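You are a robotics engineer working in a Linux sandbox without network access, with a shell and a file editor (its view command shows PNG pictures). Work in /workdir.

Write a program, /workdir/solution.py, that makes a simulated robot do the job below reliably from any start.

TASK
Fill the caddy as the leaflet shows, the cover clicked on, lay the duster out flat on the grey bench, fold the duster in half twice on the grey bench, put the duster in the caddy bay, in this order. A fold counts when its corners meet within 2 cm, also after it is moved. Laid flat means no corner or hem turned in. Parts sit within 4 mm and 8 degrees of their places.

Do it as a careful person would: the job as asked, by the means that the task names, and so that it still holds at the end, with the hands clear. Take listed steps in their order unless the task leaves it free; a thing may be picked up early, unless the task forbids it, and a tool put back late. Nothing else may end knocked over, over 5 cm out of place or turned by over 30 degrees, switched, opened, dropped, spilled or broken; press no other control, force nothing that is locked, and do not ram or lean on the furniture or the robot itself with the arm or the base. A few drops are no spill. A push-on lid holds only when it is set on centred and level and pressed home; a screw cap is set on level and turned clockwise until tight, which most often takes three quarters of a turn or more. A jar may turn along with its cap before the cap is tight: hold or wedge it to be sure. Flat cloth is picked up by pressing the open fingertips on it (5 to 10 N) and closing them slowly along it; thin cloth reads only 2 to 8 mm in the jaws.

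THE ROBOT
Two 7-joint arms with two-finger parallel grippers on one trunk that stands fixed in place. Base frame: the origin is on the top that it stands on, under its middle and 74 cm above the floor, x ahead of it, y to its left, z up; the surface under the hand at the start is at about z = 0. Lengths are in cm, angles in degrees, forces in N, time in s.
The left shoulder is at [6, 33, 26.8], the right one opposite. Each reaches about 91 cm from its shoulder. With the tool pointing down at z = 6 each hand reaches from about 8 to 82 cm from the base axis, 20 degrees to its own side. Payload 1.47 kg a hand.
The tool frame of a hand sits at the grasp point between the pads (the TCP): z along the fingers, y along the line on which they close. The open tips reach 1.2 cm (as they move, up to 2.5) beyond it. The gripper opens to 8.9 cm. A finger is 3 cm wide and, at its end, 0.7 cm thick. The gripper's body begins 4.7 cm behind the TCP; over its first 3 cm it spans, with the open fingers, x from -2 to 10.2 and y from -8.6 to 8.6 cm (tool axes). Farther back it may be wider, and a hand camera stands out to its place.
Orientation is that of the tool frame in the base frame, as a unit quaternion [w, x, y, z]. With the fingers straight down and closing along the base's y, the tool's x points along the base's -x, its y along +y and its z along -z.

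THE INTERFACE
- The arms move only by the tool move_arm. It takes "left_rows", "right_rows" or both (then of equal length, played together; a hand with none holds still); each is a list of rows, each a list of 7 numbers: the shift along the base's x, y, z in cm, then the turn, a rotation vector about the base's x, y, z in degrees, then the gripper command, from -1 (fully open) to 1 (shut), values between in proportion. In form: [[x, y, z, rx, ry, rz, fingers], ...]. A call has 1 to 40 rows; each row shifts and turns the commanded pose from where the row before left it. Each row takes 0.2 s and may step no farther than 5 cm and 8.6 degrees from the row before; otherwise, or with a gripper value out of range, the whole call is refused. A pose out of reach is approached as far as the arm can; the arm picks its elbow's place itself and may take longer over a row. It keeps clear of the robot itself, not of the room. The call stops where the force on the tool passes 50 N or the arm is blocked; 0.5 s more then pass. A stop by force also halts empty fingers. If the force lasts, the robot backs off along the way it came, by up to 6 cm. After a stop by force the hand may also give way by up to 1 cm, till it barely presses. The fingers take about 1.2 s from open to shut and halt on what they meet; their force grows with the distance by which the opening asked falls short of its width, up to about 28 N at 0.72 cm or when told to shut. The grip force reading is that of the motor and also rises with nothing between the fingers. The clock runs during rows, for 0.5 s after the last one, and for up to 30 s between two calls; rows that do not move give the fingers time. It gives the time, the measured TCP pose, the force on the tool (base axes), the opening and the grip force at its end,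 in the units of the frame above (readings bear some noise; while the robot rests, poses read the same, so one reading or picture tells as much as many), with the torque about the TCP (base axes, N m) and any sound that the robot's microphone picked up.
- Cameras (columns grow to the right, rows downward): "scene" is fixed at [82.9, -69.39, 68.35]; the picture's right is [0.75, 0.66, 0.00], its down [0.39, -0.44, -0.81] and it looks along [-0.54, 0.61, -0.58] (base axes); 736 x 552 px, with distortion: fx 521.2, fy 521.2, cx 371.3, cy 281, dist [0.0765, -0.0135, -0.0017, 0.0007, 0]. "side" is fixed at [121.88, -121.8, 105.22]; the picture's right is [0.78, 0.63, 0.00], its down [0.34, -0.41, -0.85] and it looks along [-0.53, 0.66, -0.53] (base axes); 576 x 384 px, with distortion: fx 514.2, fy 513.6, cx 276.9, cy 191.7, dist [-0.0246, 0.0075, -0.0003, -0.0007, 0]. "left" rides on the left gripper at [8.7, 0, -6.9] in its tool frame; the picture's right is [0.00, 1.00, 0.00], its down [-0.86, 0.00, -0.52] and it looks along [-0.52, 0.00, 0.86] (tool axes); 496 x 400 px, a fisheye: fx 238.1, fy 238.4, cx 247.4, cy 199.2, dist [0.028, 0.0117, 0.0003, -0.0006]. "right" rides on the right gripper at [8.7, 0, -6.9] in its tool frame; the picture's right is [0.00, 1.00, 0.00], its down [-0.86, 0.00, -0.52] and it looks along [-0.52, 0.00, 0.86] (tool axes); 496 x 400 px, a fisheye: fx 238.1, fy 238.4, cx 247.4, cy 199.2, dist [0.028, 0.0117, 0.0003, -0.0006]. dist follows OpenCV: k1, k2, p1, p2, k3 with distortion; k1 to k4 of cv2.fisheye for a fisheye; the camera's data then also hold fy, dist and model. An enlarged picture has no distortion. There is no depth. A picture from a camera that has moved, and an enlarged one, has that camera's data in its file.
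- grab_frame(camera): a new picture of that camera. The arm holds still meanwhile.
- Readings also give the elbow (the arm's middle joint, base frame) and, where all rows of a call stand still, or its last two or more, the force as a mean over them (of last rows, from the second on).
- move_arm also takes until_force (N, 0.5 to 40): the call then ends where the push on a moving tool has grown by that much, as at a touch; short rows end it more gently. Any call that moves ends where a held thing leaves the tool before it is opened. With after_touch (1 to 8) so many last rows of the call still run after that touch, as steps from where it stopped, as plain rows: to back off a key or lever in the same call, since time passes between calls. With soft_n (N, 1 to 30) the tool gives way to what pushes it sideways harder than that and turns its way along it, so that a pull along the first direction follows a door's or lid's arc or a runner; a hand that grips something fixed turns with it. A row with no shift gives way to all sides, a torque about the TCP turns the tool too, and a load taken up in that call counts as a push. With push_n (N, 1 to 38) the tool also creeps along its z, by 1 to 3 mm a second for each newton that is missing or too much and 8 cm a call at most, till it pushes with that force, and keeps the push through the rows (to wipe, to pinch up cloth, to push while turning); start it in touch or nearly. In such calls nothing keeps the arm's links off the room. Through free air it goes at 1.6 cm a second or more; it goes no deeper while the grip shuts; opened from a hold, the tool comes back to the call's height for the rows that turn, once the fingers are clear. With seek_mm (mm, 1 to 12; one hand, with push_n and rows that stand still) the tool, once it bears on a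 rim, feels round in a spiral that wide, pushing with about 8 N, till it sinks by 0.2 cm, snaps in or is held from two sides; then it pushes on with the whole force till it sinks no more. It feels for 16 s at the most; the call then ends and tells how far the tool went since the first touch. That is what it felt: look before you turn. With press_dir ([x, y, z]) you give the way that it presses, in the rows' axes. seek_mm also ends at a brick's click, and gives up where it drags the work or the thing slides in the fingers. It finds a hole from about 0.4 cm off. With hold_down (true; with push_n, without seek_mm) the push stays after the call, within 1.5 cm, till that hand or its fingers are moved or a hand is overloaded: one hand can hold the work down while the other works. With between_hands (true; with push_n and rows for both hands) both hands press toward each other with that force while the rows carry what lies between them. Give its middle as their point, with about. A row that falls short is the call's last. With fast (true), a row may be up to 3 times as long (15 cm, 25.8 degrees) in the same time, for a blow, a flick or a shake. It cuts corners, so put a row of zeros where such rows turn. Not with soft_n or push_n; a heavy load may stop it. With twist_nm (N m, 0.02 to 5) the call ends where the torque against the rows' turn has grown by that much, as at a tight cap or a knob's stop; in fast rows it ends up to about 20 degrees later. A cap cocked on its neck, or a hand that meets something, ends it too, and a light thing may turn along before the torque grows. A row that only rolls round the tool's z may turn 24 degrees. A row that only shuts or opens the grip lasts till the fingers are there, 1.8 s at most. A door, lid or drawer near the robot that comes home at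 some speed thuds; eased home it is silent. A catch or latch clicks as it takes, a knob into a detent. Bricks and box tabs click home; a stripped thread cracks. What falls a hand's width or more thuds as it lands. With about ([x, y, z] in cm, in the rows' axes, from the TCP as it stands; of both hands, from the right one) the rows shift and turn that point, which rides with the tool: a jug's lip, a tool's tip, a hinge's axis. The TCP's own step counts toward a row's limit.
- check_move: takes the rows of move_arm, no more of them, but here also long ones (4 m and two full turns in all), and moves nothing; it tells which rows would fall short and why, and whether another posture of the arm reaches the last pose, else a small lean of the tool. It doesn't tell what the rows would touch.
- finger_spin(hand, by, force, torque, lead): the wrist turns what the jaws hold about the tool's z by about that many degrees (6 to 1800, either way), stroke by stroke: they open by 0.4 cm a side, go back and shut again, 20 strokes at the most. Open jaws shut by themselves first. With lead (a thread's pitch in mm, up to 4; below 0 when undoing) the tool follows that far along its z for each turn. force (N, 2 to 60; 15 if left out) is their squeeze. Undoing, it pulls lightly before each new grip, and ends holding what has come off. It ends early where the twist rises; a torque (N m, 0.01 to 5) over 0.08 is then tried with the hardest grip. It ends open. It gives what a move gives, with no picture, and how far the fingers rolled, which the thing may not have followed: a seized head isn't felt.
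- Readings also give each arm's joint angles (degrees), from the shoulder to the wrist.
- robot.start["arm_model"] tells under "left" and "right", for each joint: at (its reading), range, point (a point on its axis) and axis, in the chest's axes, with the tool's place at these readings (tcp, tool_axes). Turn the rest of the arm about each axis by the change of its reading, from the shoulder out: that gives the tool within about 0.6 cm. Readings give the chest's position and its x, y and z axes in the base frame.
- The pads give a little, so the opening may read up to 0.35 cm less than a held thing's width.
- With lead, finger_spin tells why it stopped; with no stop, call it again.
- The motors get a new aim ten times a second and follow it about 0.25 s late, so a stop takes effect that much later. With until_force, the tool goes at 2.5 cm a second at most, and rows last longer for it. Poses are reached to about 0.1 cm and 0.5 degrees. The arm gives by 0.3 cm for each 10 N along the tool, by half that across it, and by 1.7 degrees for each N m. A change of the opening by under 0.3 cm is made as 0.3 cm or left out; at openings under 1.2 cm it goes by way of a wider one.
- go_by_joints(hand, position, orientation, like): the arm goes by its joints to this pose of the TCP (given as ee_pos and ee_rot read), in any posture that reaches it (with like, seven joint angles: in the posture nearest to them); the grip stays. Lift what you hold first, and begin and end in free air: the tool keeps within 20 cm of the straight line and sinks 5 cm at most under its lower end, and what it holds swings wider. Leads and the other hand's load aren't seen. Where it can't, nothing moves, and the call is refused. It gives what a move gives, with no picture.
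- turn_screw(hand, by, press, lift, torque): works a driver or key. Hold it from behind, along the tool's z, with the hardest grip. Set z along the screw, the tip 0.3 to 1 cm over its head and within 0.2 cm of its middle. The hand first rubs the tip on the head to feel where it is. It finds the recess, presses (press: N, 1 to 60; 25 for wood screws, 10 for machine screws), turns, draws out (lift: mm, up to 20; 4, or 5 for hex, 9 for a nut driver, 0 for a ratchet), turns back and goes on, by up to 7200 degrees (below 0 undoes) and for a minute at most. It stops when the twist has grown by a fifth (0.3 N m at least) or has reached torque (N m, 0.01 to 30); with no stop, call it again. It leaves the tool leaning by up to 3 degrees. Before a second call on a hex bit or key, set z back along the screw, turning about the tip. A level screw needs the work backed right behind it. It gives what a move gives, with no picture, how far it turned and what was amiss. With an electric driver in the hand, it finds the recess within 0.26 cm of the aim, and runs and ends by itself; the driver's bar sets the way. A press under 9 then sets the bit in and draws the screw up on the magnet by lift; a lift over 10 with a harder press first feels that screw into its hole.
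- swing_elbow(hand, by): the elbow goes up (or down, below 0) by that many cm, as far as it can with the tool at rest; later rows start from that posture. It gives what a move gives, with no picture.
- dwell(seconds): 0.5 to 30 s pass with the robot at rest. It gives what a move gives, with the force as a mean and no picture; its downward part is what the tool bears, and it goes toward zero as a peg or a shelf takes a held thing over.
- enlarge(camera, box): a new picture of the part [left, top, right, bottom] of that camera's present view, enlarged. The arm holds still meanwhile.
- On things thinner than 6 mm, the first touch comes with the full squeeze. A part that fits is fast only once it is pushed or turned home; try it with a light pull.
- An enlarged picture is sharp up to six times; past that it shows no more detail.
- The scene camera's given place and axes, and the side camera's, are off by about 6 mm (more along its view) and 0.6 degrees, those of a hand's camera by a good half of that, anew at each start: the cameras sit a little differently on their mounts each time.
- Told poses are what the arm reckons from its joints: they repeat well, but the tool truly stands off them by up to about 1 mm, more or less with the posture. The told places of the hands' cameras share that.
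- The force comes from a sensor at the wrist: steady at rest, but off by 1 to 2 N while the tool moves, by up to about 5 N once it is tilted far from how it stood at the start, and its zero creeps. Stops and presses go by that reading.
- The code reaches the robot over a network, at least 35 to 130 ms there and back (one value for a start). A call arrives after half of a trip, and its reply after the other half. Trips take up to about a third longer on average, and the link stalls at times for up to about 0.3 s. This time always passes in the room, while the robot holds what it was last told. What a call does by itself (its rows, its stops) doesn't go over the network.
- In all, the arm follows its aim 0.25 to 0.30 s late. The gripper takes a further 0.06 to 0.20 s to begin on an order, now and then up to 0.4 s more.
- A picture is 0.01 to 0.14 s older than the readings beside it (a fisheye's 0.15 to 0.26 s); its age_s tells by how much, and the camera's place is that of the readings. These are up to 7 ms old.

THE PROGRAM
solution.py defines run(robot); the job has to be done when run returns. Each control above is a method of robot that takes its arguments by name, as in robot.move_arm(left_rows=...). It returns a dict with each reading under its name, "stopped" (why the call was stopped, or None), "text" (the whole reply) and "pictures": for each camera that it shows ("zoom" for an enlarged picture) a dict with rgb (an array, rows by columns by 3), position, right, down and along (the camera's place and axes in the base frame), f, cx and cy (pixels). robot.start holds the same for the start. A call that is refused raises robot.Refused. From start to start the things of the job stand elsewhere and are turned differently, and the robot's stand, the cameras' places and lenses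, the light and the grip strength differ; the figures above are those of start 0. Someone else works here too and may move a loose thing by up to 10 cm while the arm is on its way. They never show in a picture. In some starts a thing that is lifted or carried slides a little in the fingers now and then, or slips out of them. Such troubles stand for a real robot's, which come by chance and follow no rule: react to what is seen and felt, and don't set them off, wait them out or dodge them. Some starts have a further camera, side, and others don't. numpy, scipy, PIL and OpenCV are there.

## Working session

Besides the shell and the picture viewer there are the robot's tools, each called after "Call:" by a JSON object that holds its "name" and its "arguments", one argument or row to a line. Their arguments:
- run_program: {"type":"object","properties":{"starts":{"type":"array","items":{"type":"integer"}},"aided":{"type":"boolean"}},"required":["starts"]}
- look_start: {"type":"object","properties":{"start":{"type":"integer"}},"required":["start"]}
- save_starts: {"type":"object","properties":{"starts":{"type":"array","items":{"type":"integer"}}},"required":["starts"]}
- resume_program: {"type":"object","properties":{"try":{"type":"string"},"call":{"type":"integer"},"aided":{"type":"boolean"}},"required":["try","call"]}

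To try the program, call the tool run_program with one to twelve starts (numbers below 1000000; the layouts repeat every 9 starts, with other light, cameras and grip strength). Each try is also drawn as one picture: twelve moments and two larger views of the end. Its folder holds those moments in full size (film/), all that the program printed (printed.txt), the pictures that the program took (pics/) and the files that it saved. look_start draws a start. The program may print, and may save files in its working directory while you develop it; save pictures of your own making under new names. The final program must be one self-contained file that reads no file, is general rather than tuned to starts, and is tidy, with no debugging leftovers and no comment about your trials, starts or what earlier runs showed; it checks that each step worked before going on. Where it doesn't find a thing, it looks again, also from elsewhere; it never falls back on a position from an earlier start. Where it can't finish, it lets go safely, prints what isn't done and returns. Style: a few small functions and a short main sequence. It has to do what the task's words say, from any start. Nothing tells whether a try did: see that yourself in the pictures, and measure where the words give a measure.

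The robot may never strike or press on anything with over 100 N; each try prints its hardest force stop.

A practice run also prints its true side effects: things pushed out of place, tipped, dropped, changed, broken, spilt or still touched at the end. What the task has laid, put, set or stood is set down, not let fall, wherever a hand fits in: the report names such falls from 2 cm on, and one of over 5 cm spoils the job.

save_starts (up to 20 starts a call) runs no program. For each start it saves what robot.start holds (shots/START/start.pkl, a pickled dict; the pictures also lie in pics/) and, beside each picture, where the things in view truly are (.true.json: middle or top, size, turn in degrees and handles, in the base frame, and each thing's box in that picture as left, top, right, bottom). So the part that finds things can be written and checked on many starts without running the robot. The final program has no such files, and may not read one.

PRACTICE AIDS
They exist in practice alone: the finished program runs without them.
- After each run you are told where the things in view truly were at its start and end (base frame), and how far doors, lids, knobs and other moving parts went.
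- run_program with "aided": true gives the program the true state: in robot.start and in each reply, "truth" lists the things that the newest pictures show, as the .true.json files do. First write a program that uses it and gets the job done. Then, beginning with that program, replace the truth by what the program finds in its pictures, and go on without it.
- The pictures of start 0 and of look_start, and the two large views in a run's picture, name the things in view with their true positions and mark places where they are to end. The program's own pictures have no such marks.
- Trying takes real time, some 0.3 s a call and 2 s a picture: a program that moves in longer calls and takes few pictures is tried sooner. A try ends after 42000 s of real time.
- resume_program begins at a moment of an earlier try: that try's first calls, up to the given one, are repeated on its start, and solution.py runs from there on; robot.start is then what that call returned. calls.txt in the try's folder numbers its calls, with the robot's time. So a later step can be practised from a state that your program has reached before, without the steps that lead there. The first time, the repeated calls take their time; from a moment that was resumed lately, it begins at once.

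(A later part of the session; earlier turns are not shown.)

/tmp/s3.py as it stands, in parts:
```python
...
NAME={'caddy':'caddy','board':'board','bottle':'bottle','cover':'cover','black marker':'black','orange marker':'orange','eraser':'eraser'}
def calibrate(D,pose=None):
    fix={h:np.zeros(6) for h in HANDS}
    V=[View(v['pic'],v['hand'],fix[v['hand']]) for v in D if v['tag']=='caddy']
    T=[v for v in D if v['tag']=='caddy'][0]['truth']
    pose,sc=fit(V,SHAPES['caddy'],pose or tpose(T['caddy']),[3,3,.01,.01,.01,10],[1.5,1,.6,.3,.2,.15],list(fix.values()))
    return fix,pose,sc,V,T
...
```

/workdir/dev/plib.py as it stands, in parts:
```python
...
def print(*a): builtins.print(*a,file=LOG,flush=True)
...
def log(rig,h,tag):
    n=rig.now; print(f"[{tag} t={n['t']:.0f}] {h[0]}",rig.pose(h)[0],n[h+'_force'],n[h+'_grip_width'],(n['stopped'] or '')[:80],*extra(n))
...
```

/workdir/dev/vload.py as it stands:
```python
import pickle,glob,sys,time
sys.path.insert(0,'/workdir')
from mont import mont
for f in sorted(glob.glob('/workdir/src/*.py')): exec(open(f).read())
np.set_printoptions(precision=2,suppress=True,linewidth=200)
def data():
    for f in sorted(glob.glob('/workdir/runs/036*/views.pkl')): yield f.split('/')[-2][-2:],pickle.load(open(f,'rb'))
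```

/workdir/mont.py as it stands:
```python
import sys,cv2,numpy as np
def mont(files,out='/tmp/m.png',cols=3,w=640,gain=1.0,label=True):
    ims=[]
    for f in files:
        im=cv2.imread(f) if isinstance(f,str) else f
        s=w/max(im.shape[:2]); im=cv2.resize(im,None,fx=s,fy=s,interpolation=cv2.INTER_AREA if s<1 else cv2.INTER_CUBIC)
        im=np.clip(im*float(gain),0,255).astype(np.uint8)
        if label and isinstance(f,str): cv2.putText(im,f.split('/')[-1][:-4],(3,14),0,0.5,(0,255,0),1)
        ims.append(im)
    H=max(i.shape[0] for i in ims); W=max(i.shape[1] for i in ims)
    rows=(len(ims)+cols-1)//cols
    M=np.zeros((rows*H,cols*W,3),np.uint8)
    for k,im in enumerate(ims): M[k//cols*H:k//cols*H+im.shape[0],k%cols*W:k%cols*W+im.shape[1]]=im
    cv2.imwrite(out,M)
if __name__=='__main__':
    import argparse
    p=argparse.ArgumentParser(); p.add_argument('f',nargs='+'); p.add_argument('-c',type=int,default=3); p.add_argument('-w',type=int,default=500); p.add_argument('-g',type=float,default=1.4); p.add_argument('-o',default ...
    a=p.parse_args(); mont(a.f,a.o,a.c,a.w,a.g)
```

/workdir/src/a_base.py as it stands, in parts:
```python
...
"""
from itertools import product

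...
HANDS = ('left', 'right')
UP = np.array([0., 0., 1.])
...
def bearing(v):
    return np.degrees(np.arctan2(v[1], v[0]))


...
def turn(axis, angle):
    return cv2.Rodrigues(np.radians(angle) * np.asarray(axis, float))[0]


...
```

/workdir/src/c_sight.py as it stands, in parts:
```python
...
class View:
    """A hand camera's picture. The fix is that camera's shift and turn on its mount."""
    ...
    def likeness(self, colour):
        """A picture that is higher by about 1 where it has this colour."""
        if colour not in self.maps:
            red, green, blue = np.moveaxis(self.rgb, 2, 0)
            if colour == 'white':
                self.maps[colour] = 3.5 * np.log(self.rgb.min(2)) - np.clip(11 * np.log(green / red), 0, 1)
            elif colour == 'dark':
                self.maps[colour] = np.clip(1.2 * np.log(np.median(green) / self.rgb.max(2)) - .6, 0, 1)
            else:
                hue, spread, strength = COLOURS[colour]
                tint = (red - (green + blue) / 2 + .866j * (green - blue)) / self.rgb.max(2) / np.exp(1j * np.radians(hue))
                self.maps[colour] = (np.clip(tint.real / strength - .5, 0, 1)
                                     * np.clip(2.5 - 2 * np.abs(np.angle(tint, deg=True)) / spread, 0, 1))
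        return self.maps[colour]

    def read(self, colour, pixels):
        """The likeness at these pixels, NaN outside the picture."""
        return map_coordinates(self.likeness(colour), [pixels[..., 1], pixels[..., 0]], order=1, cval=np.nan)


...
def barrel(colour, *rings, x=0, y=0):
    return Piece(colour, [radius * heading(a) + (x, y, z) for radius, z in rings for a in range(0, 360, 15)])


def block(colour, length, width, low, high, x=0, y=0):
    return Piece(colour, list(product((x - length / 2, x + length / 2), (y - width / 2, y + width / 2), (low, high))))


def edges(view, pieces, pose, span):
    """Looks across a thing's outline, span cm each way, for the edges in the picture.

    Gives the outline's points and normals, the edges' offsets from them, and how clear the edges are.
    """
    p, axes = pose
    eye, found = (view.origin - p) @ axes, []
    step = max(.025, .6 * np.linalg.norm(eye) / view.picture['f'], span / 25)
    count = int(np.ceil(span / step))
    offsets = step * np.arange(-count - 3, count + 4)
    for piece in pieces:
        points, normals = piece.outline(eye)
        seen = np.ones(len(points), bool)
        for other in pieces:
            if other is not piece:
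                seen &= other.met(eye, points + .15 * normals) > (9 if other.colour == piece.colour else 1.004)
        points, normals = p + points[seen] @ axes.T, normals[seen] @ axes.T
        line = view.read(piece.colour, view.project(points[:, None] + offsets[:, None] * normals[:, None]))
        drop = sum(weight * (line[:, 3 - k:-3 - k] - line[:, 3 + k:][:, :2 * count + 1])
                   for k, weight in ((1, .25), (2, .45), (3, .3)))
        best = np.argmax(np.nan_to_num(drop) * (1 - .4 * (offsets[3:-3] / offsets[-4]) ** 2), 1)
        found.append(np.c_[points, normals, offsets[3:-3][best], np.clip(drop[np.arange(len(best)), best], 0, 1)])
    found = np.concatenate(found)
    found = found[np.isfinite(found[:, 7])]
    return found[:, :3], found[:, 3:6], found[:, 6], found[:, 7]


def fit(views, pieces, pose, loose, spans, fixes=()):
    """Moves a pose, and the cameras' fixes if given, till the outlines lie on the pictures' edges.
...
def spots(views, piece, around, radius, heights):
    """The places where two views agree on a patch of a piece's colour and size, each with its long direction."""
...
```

```bash
cd /workdir && sed -i 's/(9 if other.colour == piece.colour else 1.004)/(9 if other.colour == piece.colour else .985)/' src/c_sight.py && cat > src/d_things.py <<'EOF'

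# ---------------------------------------------------------------- things

def marker(colour):
    return [barrel(colour, (.66, 7.4), (.66, 11.1), (.5, 11.25)), barrel('white', (.65, 0), (.65, 7.4))]


# Each thing stands on its frame's origin, and is looked for by its first piece.
SHAPES = {
    'caddy': [block('teal', 28.05, 20.05, 0, .6), block('teal', 20.1, 20.1, 0, 2.55, x=4.05),
              barrel('teal', (2.42, .6), (2.42, 3.9), x=-10, y=6.85),
              barrel('orange', (1.1, .6), (1.1, 4.05), x=-8, y=1.2)],
    'board': [block('wood', 8.4, 2.9, .9, 3.75, x=4.3, y=5), block('green', 20, 20, .2, .9)],
    'bottle': [barrel('blue', (1.87, 0), (1.87, 8.25), (1.3, 8.55)), barrel('white', (1.1, 8.55), (1.1, 9.8), (.67, 11.4))],
    'cover': [barrel('white', (1.45, 3.3), (1.45, 3.35))],
    'black marker': marker('dark'),
    'orange marker': marker('orange'),
    'eraser': [block('red', 6.9, 3.55, .7, 3.15), block('dark', 6.9, 3.5, 0, .7)],
}
# The ways in which a thing can lie besides upright, as turns about its x and y.
TUMBLES = {'bottle': [(0, 90)], 'black marker': [(0, 90)], 'orange marker': [(0, 90)],
           'eraser': [(90, 0), (180, 0), (0, 90)]}
FLAT = (3, 3, .01, .01, .01, 20)
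LEVEL = (2, 2, 2, .01, .01, 20)
FREE = (2, 2, 2, 20, 20, 20)


def find(views, name, around, radius):
    """The pose of a thing that best fits the views, and its score."""
    pieces, best = SHAPES[name], (None, 0)
    spans = np.geomspace(max(1, np.ptp(pieces[0].points) / 9), .2, 5)
    fixed = name in ('caddy', 'board')
    heights = pieces[0].middle[2:] if fixed else np.arange(.7, 13)
    for place, long_way in islice(spots(views, pieces[0], around, radius, heights), 4):
        for tumble, yaw, loose in product([(0, 0)] + TUMBLES.get(name, []), (long_way, long_way + 180),
                                          [FLAT] if fixed else [LEVEL, FREE]):
            axes = turn(UP, yaw) @ turn((*tumble, 0), 1)
            pose, score = fit(views, pieces, (place - axes @ pieces[0].middle, axes), loose, spans)
            if min((pose[0] + piece.points @ pose[1].T)[:, 2].min() for piece in pieces) < -.7:
                continue
            if score - .04 * (loose is FREE) > best[1]:
                best = pose, score - .04 * (loose is FREE)
    return best
EOF
sed -i 's/from itertools import product/from itertools import islice, product/' src/a_base.py
cat > /tmp/s5.py <<'EOF'
__name__='x'
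exec(open('/tmp/s3.py').read())
HT={'bottle':11.4,'cover':3.4,'black marker':11.2,'orange marker':11.2,'eraser':3.2,'caddy':4,'board':3.8}
def err(n,pose,t):
    if pose is None: return 'NONE'
    e=pose[0]+pose[1][:,2]*HT[n]/2-t['centre']; tilt=np.degrees(np.arccos(np.clip(pose[1][2,2],-1,1)))
    y=(bearing(pose[1][:,0])-t['yaw']+90)%180-90 if n in('caddy','board','eraser') else 0
    return f"{n[:3]} {e} t{tilt:.0f}/{t['tilt']}"+(f" y{y:.1f}" if y else '')+(' <<<<' if np.linalg.norm(e)>.6 or abs(tilt-t['tilt'])>12 else '')
if True:
  for s,D in data():
    t0=time.time(); zero={h:np.zeros(6) for h in HANDS}
    H=[View(v['pic'],v['hand'],zero[v['hand']]) for v in D if v['tag'] in('high',)]; T=D[4]['truth']
    out=[]
    for n in ('caddy','board'):
        po,sc=find(H,n,(35,0),65); out.append(err(n,po,T[n])+' %.2f'%sc)
        if n=='caddy': cp=po
    print(s,*out,'%.1fs'%(time.time()-t0))
    fix,pose,sc,V,T=calibrate(D,cp); print('   calib',err('caddy',pose,T['caddy']),'%.2f'%sc)
    B=[View(v['pic'],v['hand'],fix[v['hand']]) for v in D if v['tag']=='board']; out=[]; t0=time.time()
    for n,k in NAME.items():
        if n=='caddy': continue
        po,sc=find(B,n,T['board']['centre'],17); out.append(err(n,po,T[k])+' %.2f |'%sc)
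    print('   ',*out,'%.1fs'%(time.time()-t0)); out=[]
    for n,k in NAME.items():
        F=[v for v in D if v['tag']=='fallen_'+k]
        if len(F)==2:
            t=F[1]['truth'][k]; po,sc=find([View(v['pic'],v['hand'],fix[v['hand']]) for v in F],n,t['centre'],17); out.append(err(n,po,t)+' %.2f |'%sc)
    print('    F',*out)
EOF
python3 /tmp/s5.py
```

```text
18 cad [0.37 0.14 0.  ] t0/0 y-0.0 0.51 boa [-0.46  1.26  0.  ] t0/0 y-0.1 <<<< 0.32 0.5s
   calib cad [ 0.06  0.02 -0.  ] t0/0 y-0.0 0.79
    boa [-0.37  1.2   0.  ] t0/0 y-0.1 <<<< 0.36 | bot [0.09 0.02 0.09] t0/0 0.74 | cov [0.1  0.01 0.02] t0/0 0.97 | bla [ 0.19  0.04 -0.05] t0/0 0.61 | ora [0.14 0.03 0.13] t0/0 0.69 | era [0.07 0.06 0.07] t0/0 y-0.4 0.62 | 1.4s
    F bot [-0.01  0.06 -0.06] t0/0 0.78 | cov [-14.14   2.87  -2.58] t0/180 <<<< 0.41 | ora [-0.   -0.02 -0.09] t75/76 0.80 | era [ 0.13 -0.    0.01] t90/90 y-0.1 0.48 |
19 cad [ 0.16  0.39 -0.  ] t0/0 y0.5 0.61 boa [-0.15  1.1  -0.  ] t0/0 y0.4 <<<< 0.34 0.5s
   calib cad [ 0.01  0.06 -0.01] t0/0 y-0.0 0.80
    boa [ 0.24 -1.89  0.  ] t0/0 y-0.3 <<<< 0.34 | bot [-0.07  0.07  0.13] t0/0 0.74 | cov [-0.04  0.11  0.01] t0/0 0.98 | bla [0.08 0.01 0.13] t0/0 0.69 | ora [0.01 0.07 0.19] t0/0 0.73 | era [-0.07  0.02  0.1 ] t0/0 y-0.5 0.64 | 1.3s
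    F bot [ 0.07  0.11 -0.09] t90/90 0.71 | cov [-9.44 -1.23  4.75] t12/90 <<<< 0.68 | ora [-0.11  0.03  0.1 ] t90/90 0.83 | era [ 0.12 -0.09  0.1 ] t90/90 y1.0 0.46 |
20 cad [3.91 4.42 0.  ] t0/0 y1.2 <<<< 0.23 boa [-0.54 -0.2  -0.  ] t0/0 y-0.0 0.38 0.5s
   calib cad [4.74 4.97 0.  ] t0/0 y-0.1 <<<< 0.23
    boa [ 1.22  1.6  -0.  ] t0/0 y0.1 <<<< 0.39 | bot [-0.03  0.07 -0.04] t0/0 0.74 | cov [ 0.05  0.   -0.21] t0/0 0.95 | bla [-0.01  0.09 -0.13] t0/0 0.59 | ora [0.01 0.26 0.07] t2/0 0.62 | era [ 0.02  0.07 -0.09] t0/0 y-0.4 0.60 | 1.4s
    F bla [-1.52  6.86  9.43] t90/90 <<<< 0.33 | ora [-0.09 -0.19 -0.1 ] t90/90 0.78 | era [ 0.23  0.37 -0.18] t0/0 y-0.3 0.45 |
21 cad [ 5.01  4.87 -0.  ] t0/0 y0.2 <<<< 0.28 boa [-0.34  0.08  0.  ] t0/0 y-0.3 0.41 0.5s
   calib cad [ 5.64  5.59 -0.  ] t0/0 y-0.3 <<<< 0.28
    boa [ 1.93  0.7  -0.  ] t0/0 y-0.0 <<<< 0.32 | bot [-0.02  0.05 -0.05] t0/0 0.75 | cov [-0.    0.02 -0.19] t0/0 0.95 | bla [ 0.06  0.01 -0.04] t0/0 0.68 | ora [ 0.02 -0.    0.  ] t0/0 0.74 | era [-0.05  0.04 -0.09] t0/0 y0.1 0.64 | 1.3s
    F cov [ 0.03 -0.04 -0.07] t0/0 0.95 | bla [-0.    0.02 -0.15] t90/90 0.73 | ora [ 0.06 -0.01 -0.08] t90/90 0.76 | era [-0.02  0.09  1.64] t90/90 y-76.3 <<<< 0.16 |
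22 cad [ 0.54 -0.1  -0.  ] t0/0 y0.4 0.47 boa [0.33 0.06 0.  ] t0/0 y0.2 0.46 0.5s
   calib cad [ 0.06  0.06 -0.  ] t0/0 y-0.1 0.79
    boa [-0.01 -1.59  0.  ] t0/0 y0.3 <<<< 0.38 | bot [ 0.07 -0.07  0.08] t0/0 0.68 | cov [ 0.1  -0.06  0.06] t0/0 0.97 | bla [0.08 0.04 0.04] t0/0 0.61 | ora [ 0.13 -0.06  0.08] t0/0 0.71 | era [ 0.07 -0.05  0.09] t0/0 y0.5 0.59 | 1.4s
    F bot [ 0.07 -0.09  0.06] t0/0 0.68 | cov [-14.15   1.18   1.59] t0/0 <<<< 0.71 | bla [-2.42 -2.62 -6.69] t90/0 <<<< 0.25 | ora [-5.86 13.85 -6.05] t90/0 <<<< 0.72 | NONE 0.00 |
23 cad [0.3  2.31 0.  ] t0/0 y0.0 <<<< 0.18 boa [ 0.58 -0.04 -0.  ] t0/0 y0.4 0.44 0.6s
   calib cad [0.01 0.89 0.  ] t0/0 y0.1 <<<< 0.31
    boa [-0.23 -2.02  0.  ] t0/0 y0.2 <<<< 0.37 | bot [-0.   -0.06 -0.03] t0/0 0.72 | cov [ 0.06 -0.14 -0.01] t0/0 0.98 | bla [-0.05  0.04 -0.05] t0/0 0.65 | ora [-0.02 -0.04  0.  ] t0/0 0.75 | era [-0.02 -0.08  0.  ] t0/0 y0.7 0.61 | 1.4s
    F bot [ 0.1  -0.07  0.07] t0/0 0.70 | cov [ 0.61 -0.51 -2.  ] t16/90 <<<< 0.57 | bla [-4.22 18.67  7.85] t90/97 <<<< 0.34 | ora [-0.05 -0.    0.06] t90/90 0.77 | era [ 0.02 -0.05  0.17] t90/90 y0.1 0.45 |
24 cad [ 0.31  0.14 -0.  ] t0/0 y-0.4 0.47 boa [ 0.05 -0.13 -0.  ] t0/0 y-0.2 0.51 0.6s
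   calib cad [-0.02  0.06  0.  ] t0/0 y0.1 0.81
    boa [-0.19 -2.04 -0.  ] t0/0 y-0.3 <<<< 0.35 | bot [ 0.03 -0.09 -0.06] t0/0 0.68 | cov [ 0.08 -0.09 -0.14] t0/0 0.97 | bla [ 0.08 -0.   -0.11] t0/0 0.56 | ora [ 0.09  0.   -0.01] t0/0 0.70 | era [ 0.06  0.   -0.16] t0/0 y-0.1 0.58 | 1.3s
    F bot [-0.02 -0.1  -0.05] t0/0 0.68 | cov [-4.41  2.88  8.43] t0/180 <<<< 0.47 | bla [ 0.07 -0.   -0.21] t90/90 0.66 | era [-0.15  0.65 -0.09] t9/10 y0.1 <<<< 0.32 |
25 cad [ 0.08  0.11 -0.  ] t0/0 y0.5 0.65 boa [0.05 0.14 0.  ] t0/0 y-0.2 0.42 0.5s
   calib cad [-0.03  0.03 -0.01] t0/0 y-0.0 0.78
    boa [-1.08  2.99 -0.  ] t0/0 y0.1 <<<< 0.28 | bot [0.01 0.09 0.01] t0/0 0.78 | cov [-0.01  0.15 -0.05] t0/0 0.98 | bla [-0.01  0.09 -0.1 ] t0/0 0.67 | ora [-0.03  0.06  0.08] t0/0 0.75 | era [ 0.08 -0.15  0.51] t0/0 y-0.4 0.48 | 1.2s
    F bot [-0.02  0.04 -0.03] t0/0 0.81 | cov [-16.92  -4.36   8.53] t0/90 <<<< 0.64 | bla [-8.21  4.82  2.53] t90/90 <<<< 0.34 | ora [-0.14  0.05  0.07] t87/86 0.80 | era [-0.05  0.02  0.13] t90/90 y0.6 0.38 |
26 cad [ 0.1   0.29 -0.  ] t0/0 y0.5 0.44 boa [-0.35  0.16 -0.  ] t0/0 y-0.7 0.41 0.5s
   calib cad [-0.   -0.07 -0.  ] t0/0 y-0.1 0.83
    boa [0.02 0.04 0.  ] t0/0 y-0.3 0.77 | bot [-0.    0.04  0.11] t0/0 0.80 | cov [-0.03  0.02  0.03] t0/0 0.96 | bla [-0.    0.05  0.03] t0/0 0.70 | ora [ 0.   -0.03  0.07] t0/0 0.70 | era [0.07 0.05 0.19] t0/0 y-0.1 0.59 | 1.4s
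    F bot [-0.02 -0.04  0.06] t90/90 0.70 | bla [-0.05  0.04 -0.01] t90/90 0.65 | ora [-0.01 -0.06  0.04] t90/90 0.75 | era [-0.07 -0.19  0.08] t90/90 y0.2 0.44 |
```

```bash
cd /workdir && cat > /tmp/s6.py <<'EOF'
exec(open('/workdir/dev/vload.py').read())
A=dict(data()); ims=[]
for s,tag in (('20','fallen_black'),('23','fallen_black'),('25','fallen_black'),('21','fallen_eraser'),('24','fallen_eraser'),('25','fallen_eraser'),('18','fallen_cover'),('19','fallen_cover')):
    ims+=[v['pic']['rgb'][...,::-1].copy() for v in A[s] if v['tag']==tag]
mont(ims,cols=6,w=310,gain=1.2)
EOF
python3 /tmp/s6.py
```

```text
(no output)
```

View /tmp/m.png

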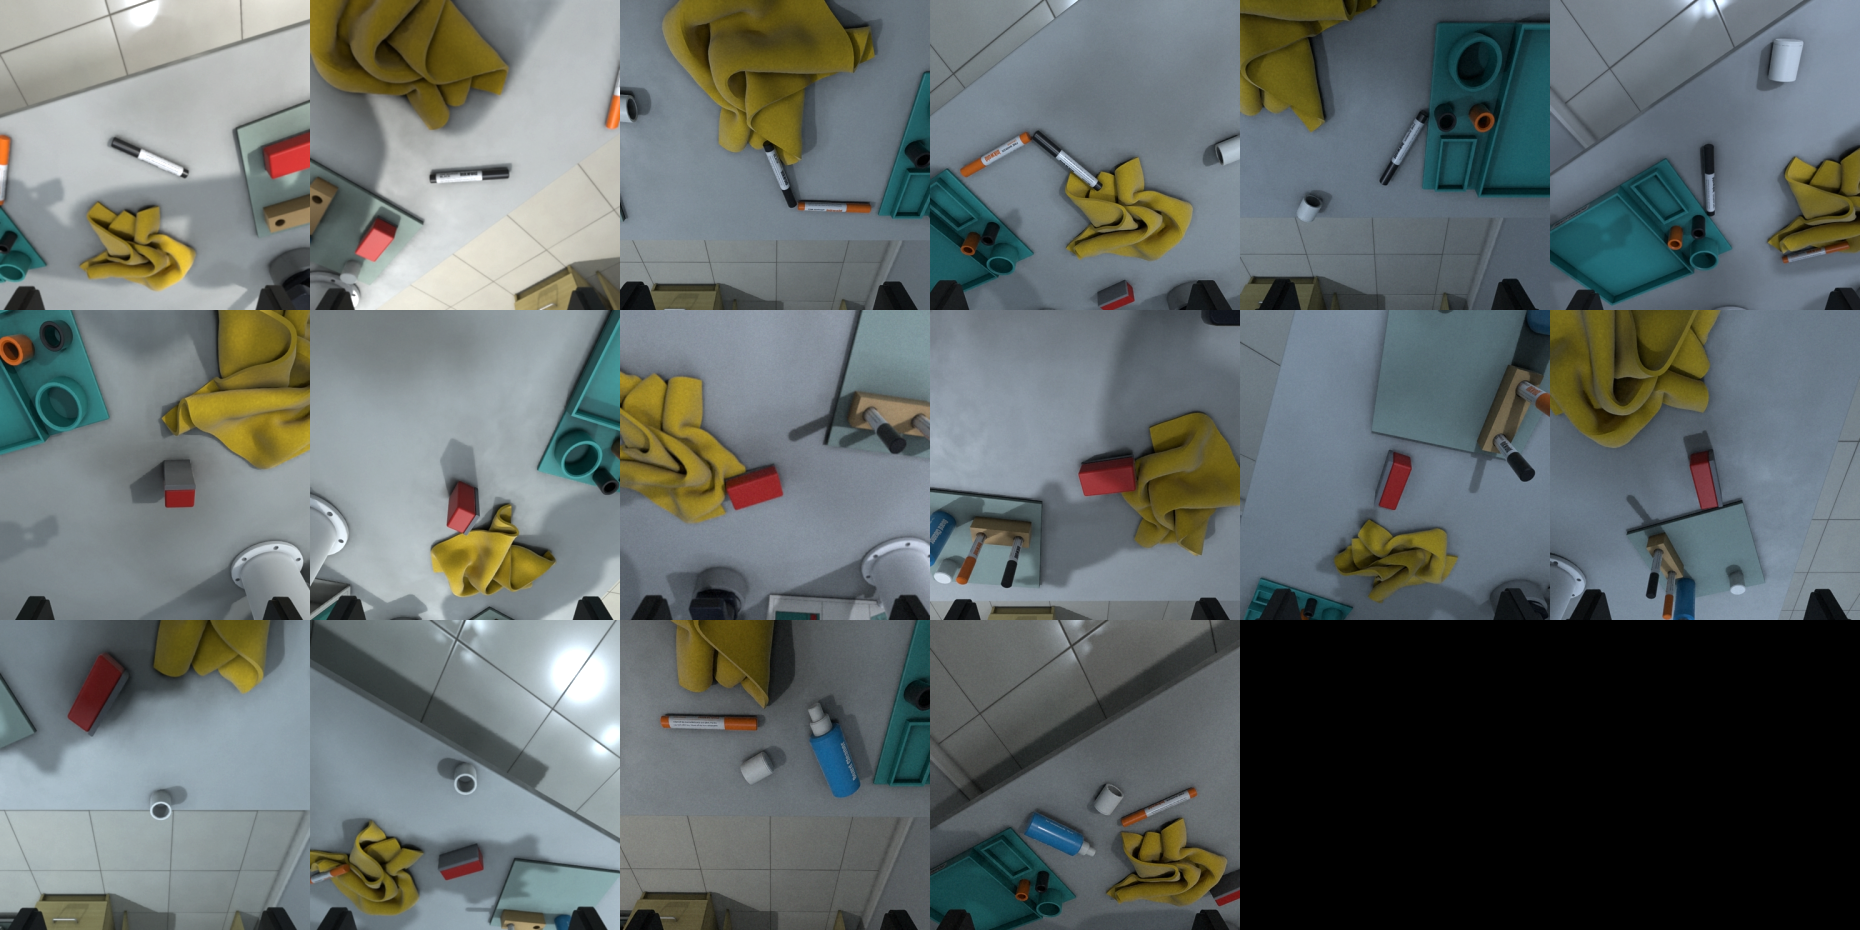

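```bash
cd /workdir && python3 - <<'EOF'
s=open('src/c_sight.py').read()
s=s.replace("""                self.maps[colour] = np.clip(1.2 * np.log(np.median(green) / self.rgb.max(2)) - .6, 0, 1)
""","""                self.maps[colour] = np.clip(1.6 * np.log(np.median(green) / self.rgb.max(2)) - .8, 0, 1)
            elif colour == 'felt':
                self.maps[colour] = -2.2 * np.log(self.rgb.max(2)) - 2 * self.likeness('red')
""")
open('src/c_sight.py','w').write(s)
s=open('src/d_things.py').read()
s=s.replace("""    return [barrel(colour, (.66, 7.4), (.66, 11.1), (.5, 11.25)), barrel('white', (.65, 0), (.65, 7.4))]""",
"""    return [barrel(colour, (.68, 7.4), (.68, 11.1), (.5, 11.25)), barrel('white', (.66, 1), (.66, 7.4)),
            barrel(colour, (.6, 0), (.6, 1))]""")
s=s.replace("block('dark', 6.9, 3.5, 0, .7)","block('felt', 6.9, 3.5, 0, .7)")
s=s.replace("np.geomspace(max(1, np.ptp(pieces[0].points) / 9), .2, 5)","np.geomspace(max(np.ptp(piece.points) for piece in pieces) / 4 + .3, .2, 7)")
s=s.replace("heights), 4)","heights), 5)")
open('src/d_things.py','w').write(s)
s=open('/tmp/s5.py').read()
s=s.replace("if len(F)==2:","if len(F)==2 and n!='cover':")
open('/tmp/s5.py','w').write(s)
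EOF
python3 /tmp/s5.py | sed 's/\[[^]]*\] t\([0-9/]*\)\( y[-0-9.]*\)\? \(0\.[0-9]*\)/t\1 \3/g'
```

```text
18 cad t0/0 0.51 boa t0/0 0.56 0.7s
   calib cad t0/0 0.79
    boa t0/0 0.66 | bot t0/0 0.74 | cov t0/0 0.97 | bla t5/0 0.53 | ora t0/0 0.54 | era t0/0 0.66 | 2.2s
    F bot t0/0 0.78 | ora t75/76 0.83 | era t90/90 0.68 |
19 cad t0/0 0.61 boa t0/0 0.52 0.6s
   calib cad t0/0 0.80
    boa t0/0 0.69 | bot t0/0 0.75 | cov t0/0 0.98 | bla t3/0 0.56 | ora t0/0 0.59 | era t0/0 0.68 | 2.2s
    F bot t90/90 0.71 | ora t90/90 0.89 | era t90/90 0.69 |
20 cad t0/0 0.49 boa t0/0 0.38 0.6s
   calib cad t0/0 0.77
    boa t0/0 0.73 | bot t0/0 0.75 | cov t0/0 0.96 | bla t0/0 0.56 | ora t0/0 0.56 | era t0/0 0.71 | 2.3s
    F bla [-6.42 12.9   3.89] t90/90 <<<< 0.39 | ora t90/90 0.84 | era t0/0 0.81 |
21 cad t0/0 0.68 boa t0/0 0.42 0.7s
   calib cad t0/0 0.78
    boa t0/0 0.67 | bot t0/0 0.75 | cov t0/0 0.95 | bla t5/0 0.60 | ora t0/0 0.57 | era t0/0 0.70 | 2.4s
    F bla t90/90 0.84 | ora t90/90 0.83 | era t90/90 0.62 |
22 cad t0/0 0.47 boa t0/0 0.45 0.7s
   calib cad t0/0 0.79
    boa t0/0 0.71 | bot t0/0 0.69 | cov t0/0 0.97 | bla t0/0 0.51 | ora t3/0 0.55 | era t0/0 0.65 | 2.4s
    F bot t0/0 0.69 | bla [-2.93 -5.63 -6.28] t90/0 <<<< 0.21 | ora [-5.86 13.85 -6.07] t90/0 <<<< 0.78 | NONE 0.00 |
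23 cad t0/0 0.50 boa t0/0 0.49 0.7s
   calib cad t0/0 0.81
    boa t0/0 0.76 | bot t0/0 0.72 | cov t0/0 0.98 | bla t0/0 0.54 | ora t3/0 0.57 | era t0/0 0.67 | 2.4s
    F bot t0/0 0.71 | bla [-5.09 19.08  7.62] t90/97 <<<< 0.37 | ora t90/90 0.84 | era t90/90 0.70 |
24 cad t0/0 0.47 boa t0/0 0.51 0.7s
   calib cad t0/0 0.81
    boa t0/0 0.72 | bot t0/0 0.68 | cov t0/0 0.97 | bla t0/0 0.46 | ora t0/0 0.55 | era t0/0 0.64 | 2.3s
    F bot t0/0 0.68 | bla t90/90 0.74 | era t11/10 0.69 |
25 cad t0/0 0.65 boa t0/0 0.42 0.6s
   calib cad t0/0 0.78
    boa t0/0 0.64 | bot t0/0 0.77 | cov t0/0 0.98 | bla t5/0 0.57 | ora t0/0 0.58 | era t0/0 0.67 | 2.2s
    F bot t0/0 0.82 | bla [-7.9   6.73  0.59] t90/90 <<<< 0.32 | ora t86/86 0.84 | era t90/90 0.80 |
26 cad t0/0 0.44 boa t0/0 0.41 0.7s
   calib cad t0/0 0.83
    boa t0/0 0.77 | bot t0/0 0.80 | cov t0/0 0.96 | bla t0/0 0.62 | ora t0/0 0.57 | era t0/0 0.74 | 2.5s
    F bot t90/90 0.70 | bla t90/90 0.75 | ora t90/90 0.85 | era t90/90 0.66 |
```

```bash
cd /workdir && ls
```

```text
dev
last.sh
mont.py
pics
runs
shots
solution.py
src
start0
z.sh
```

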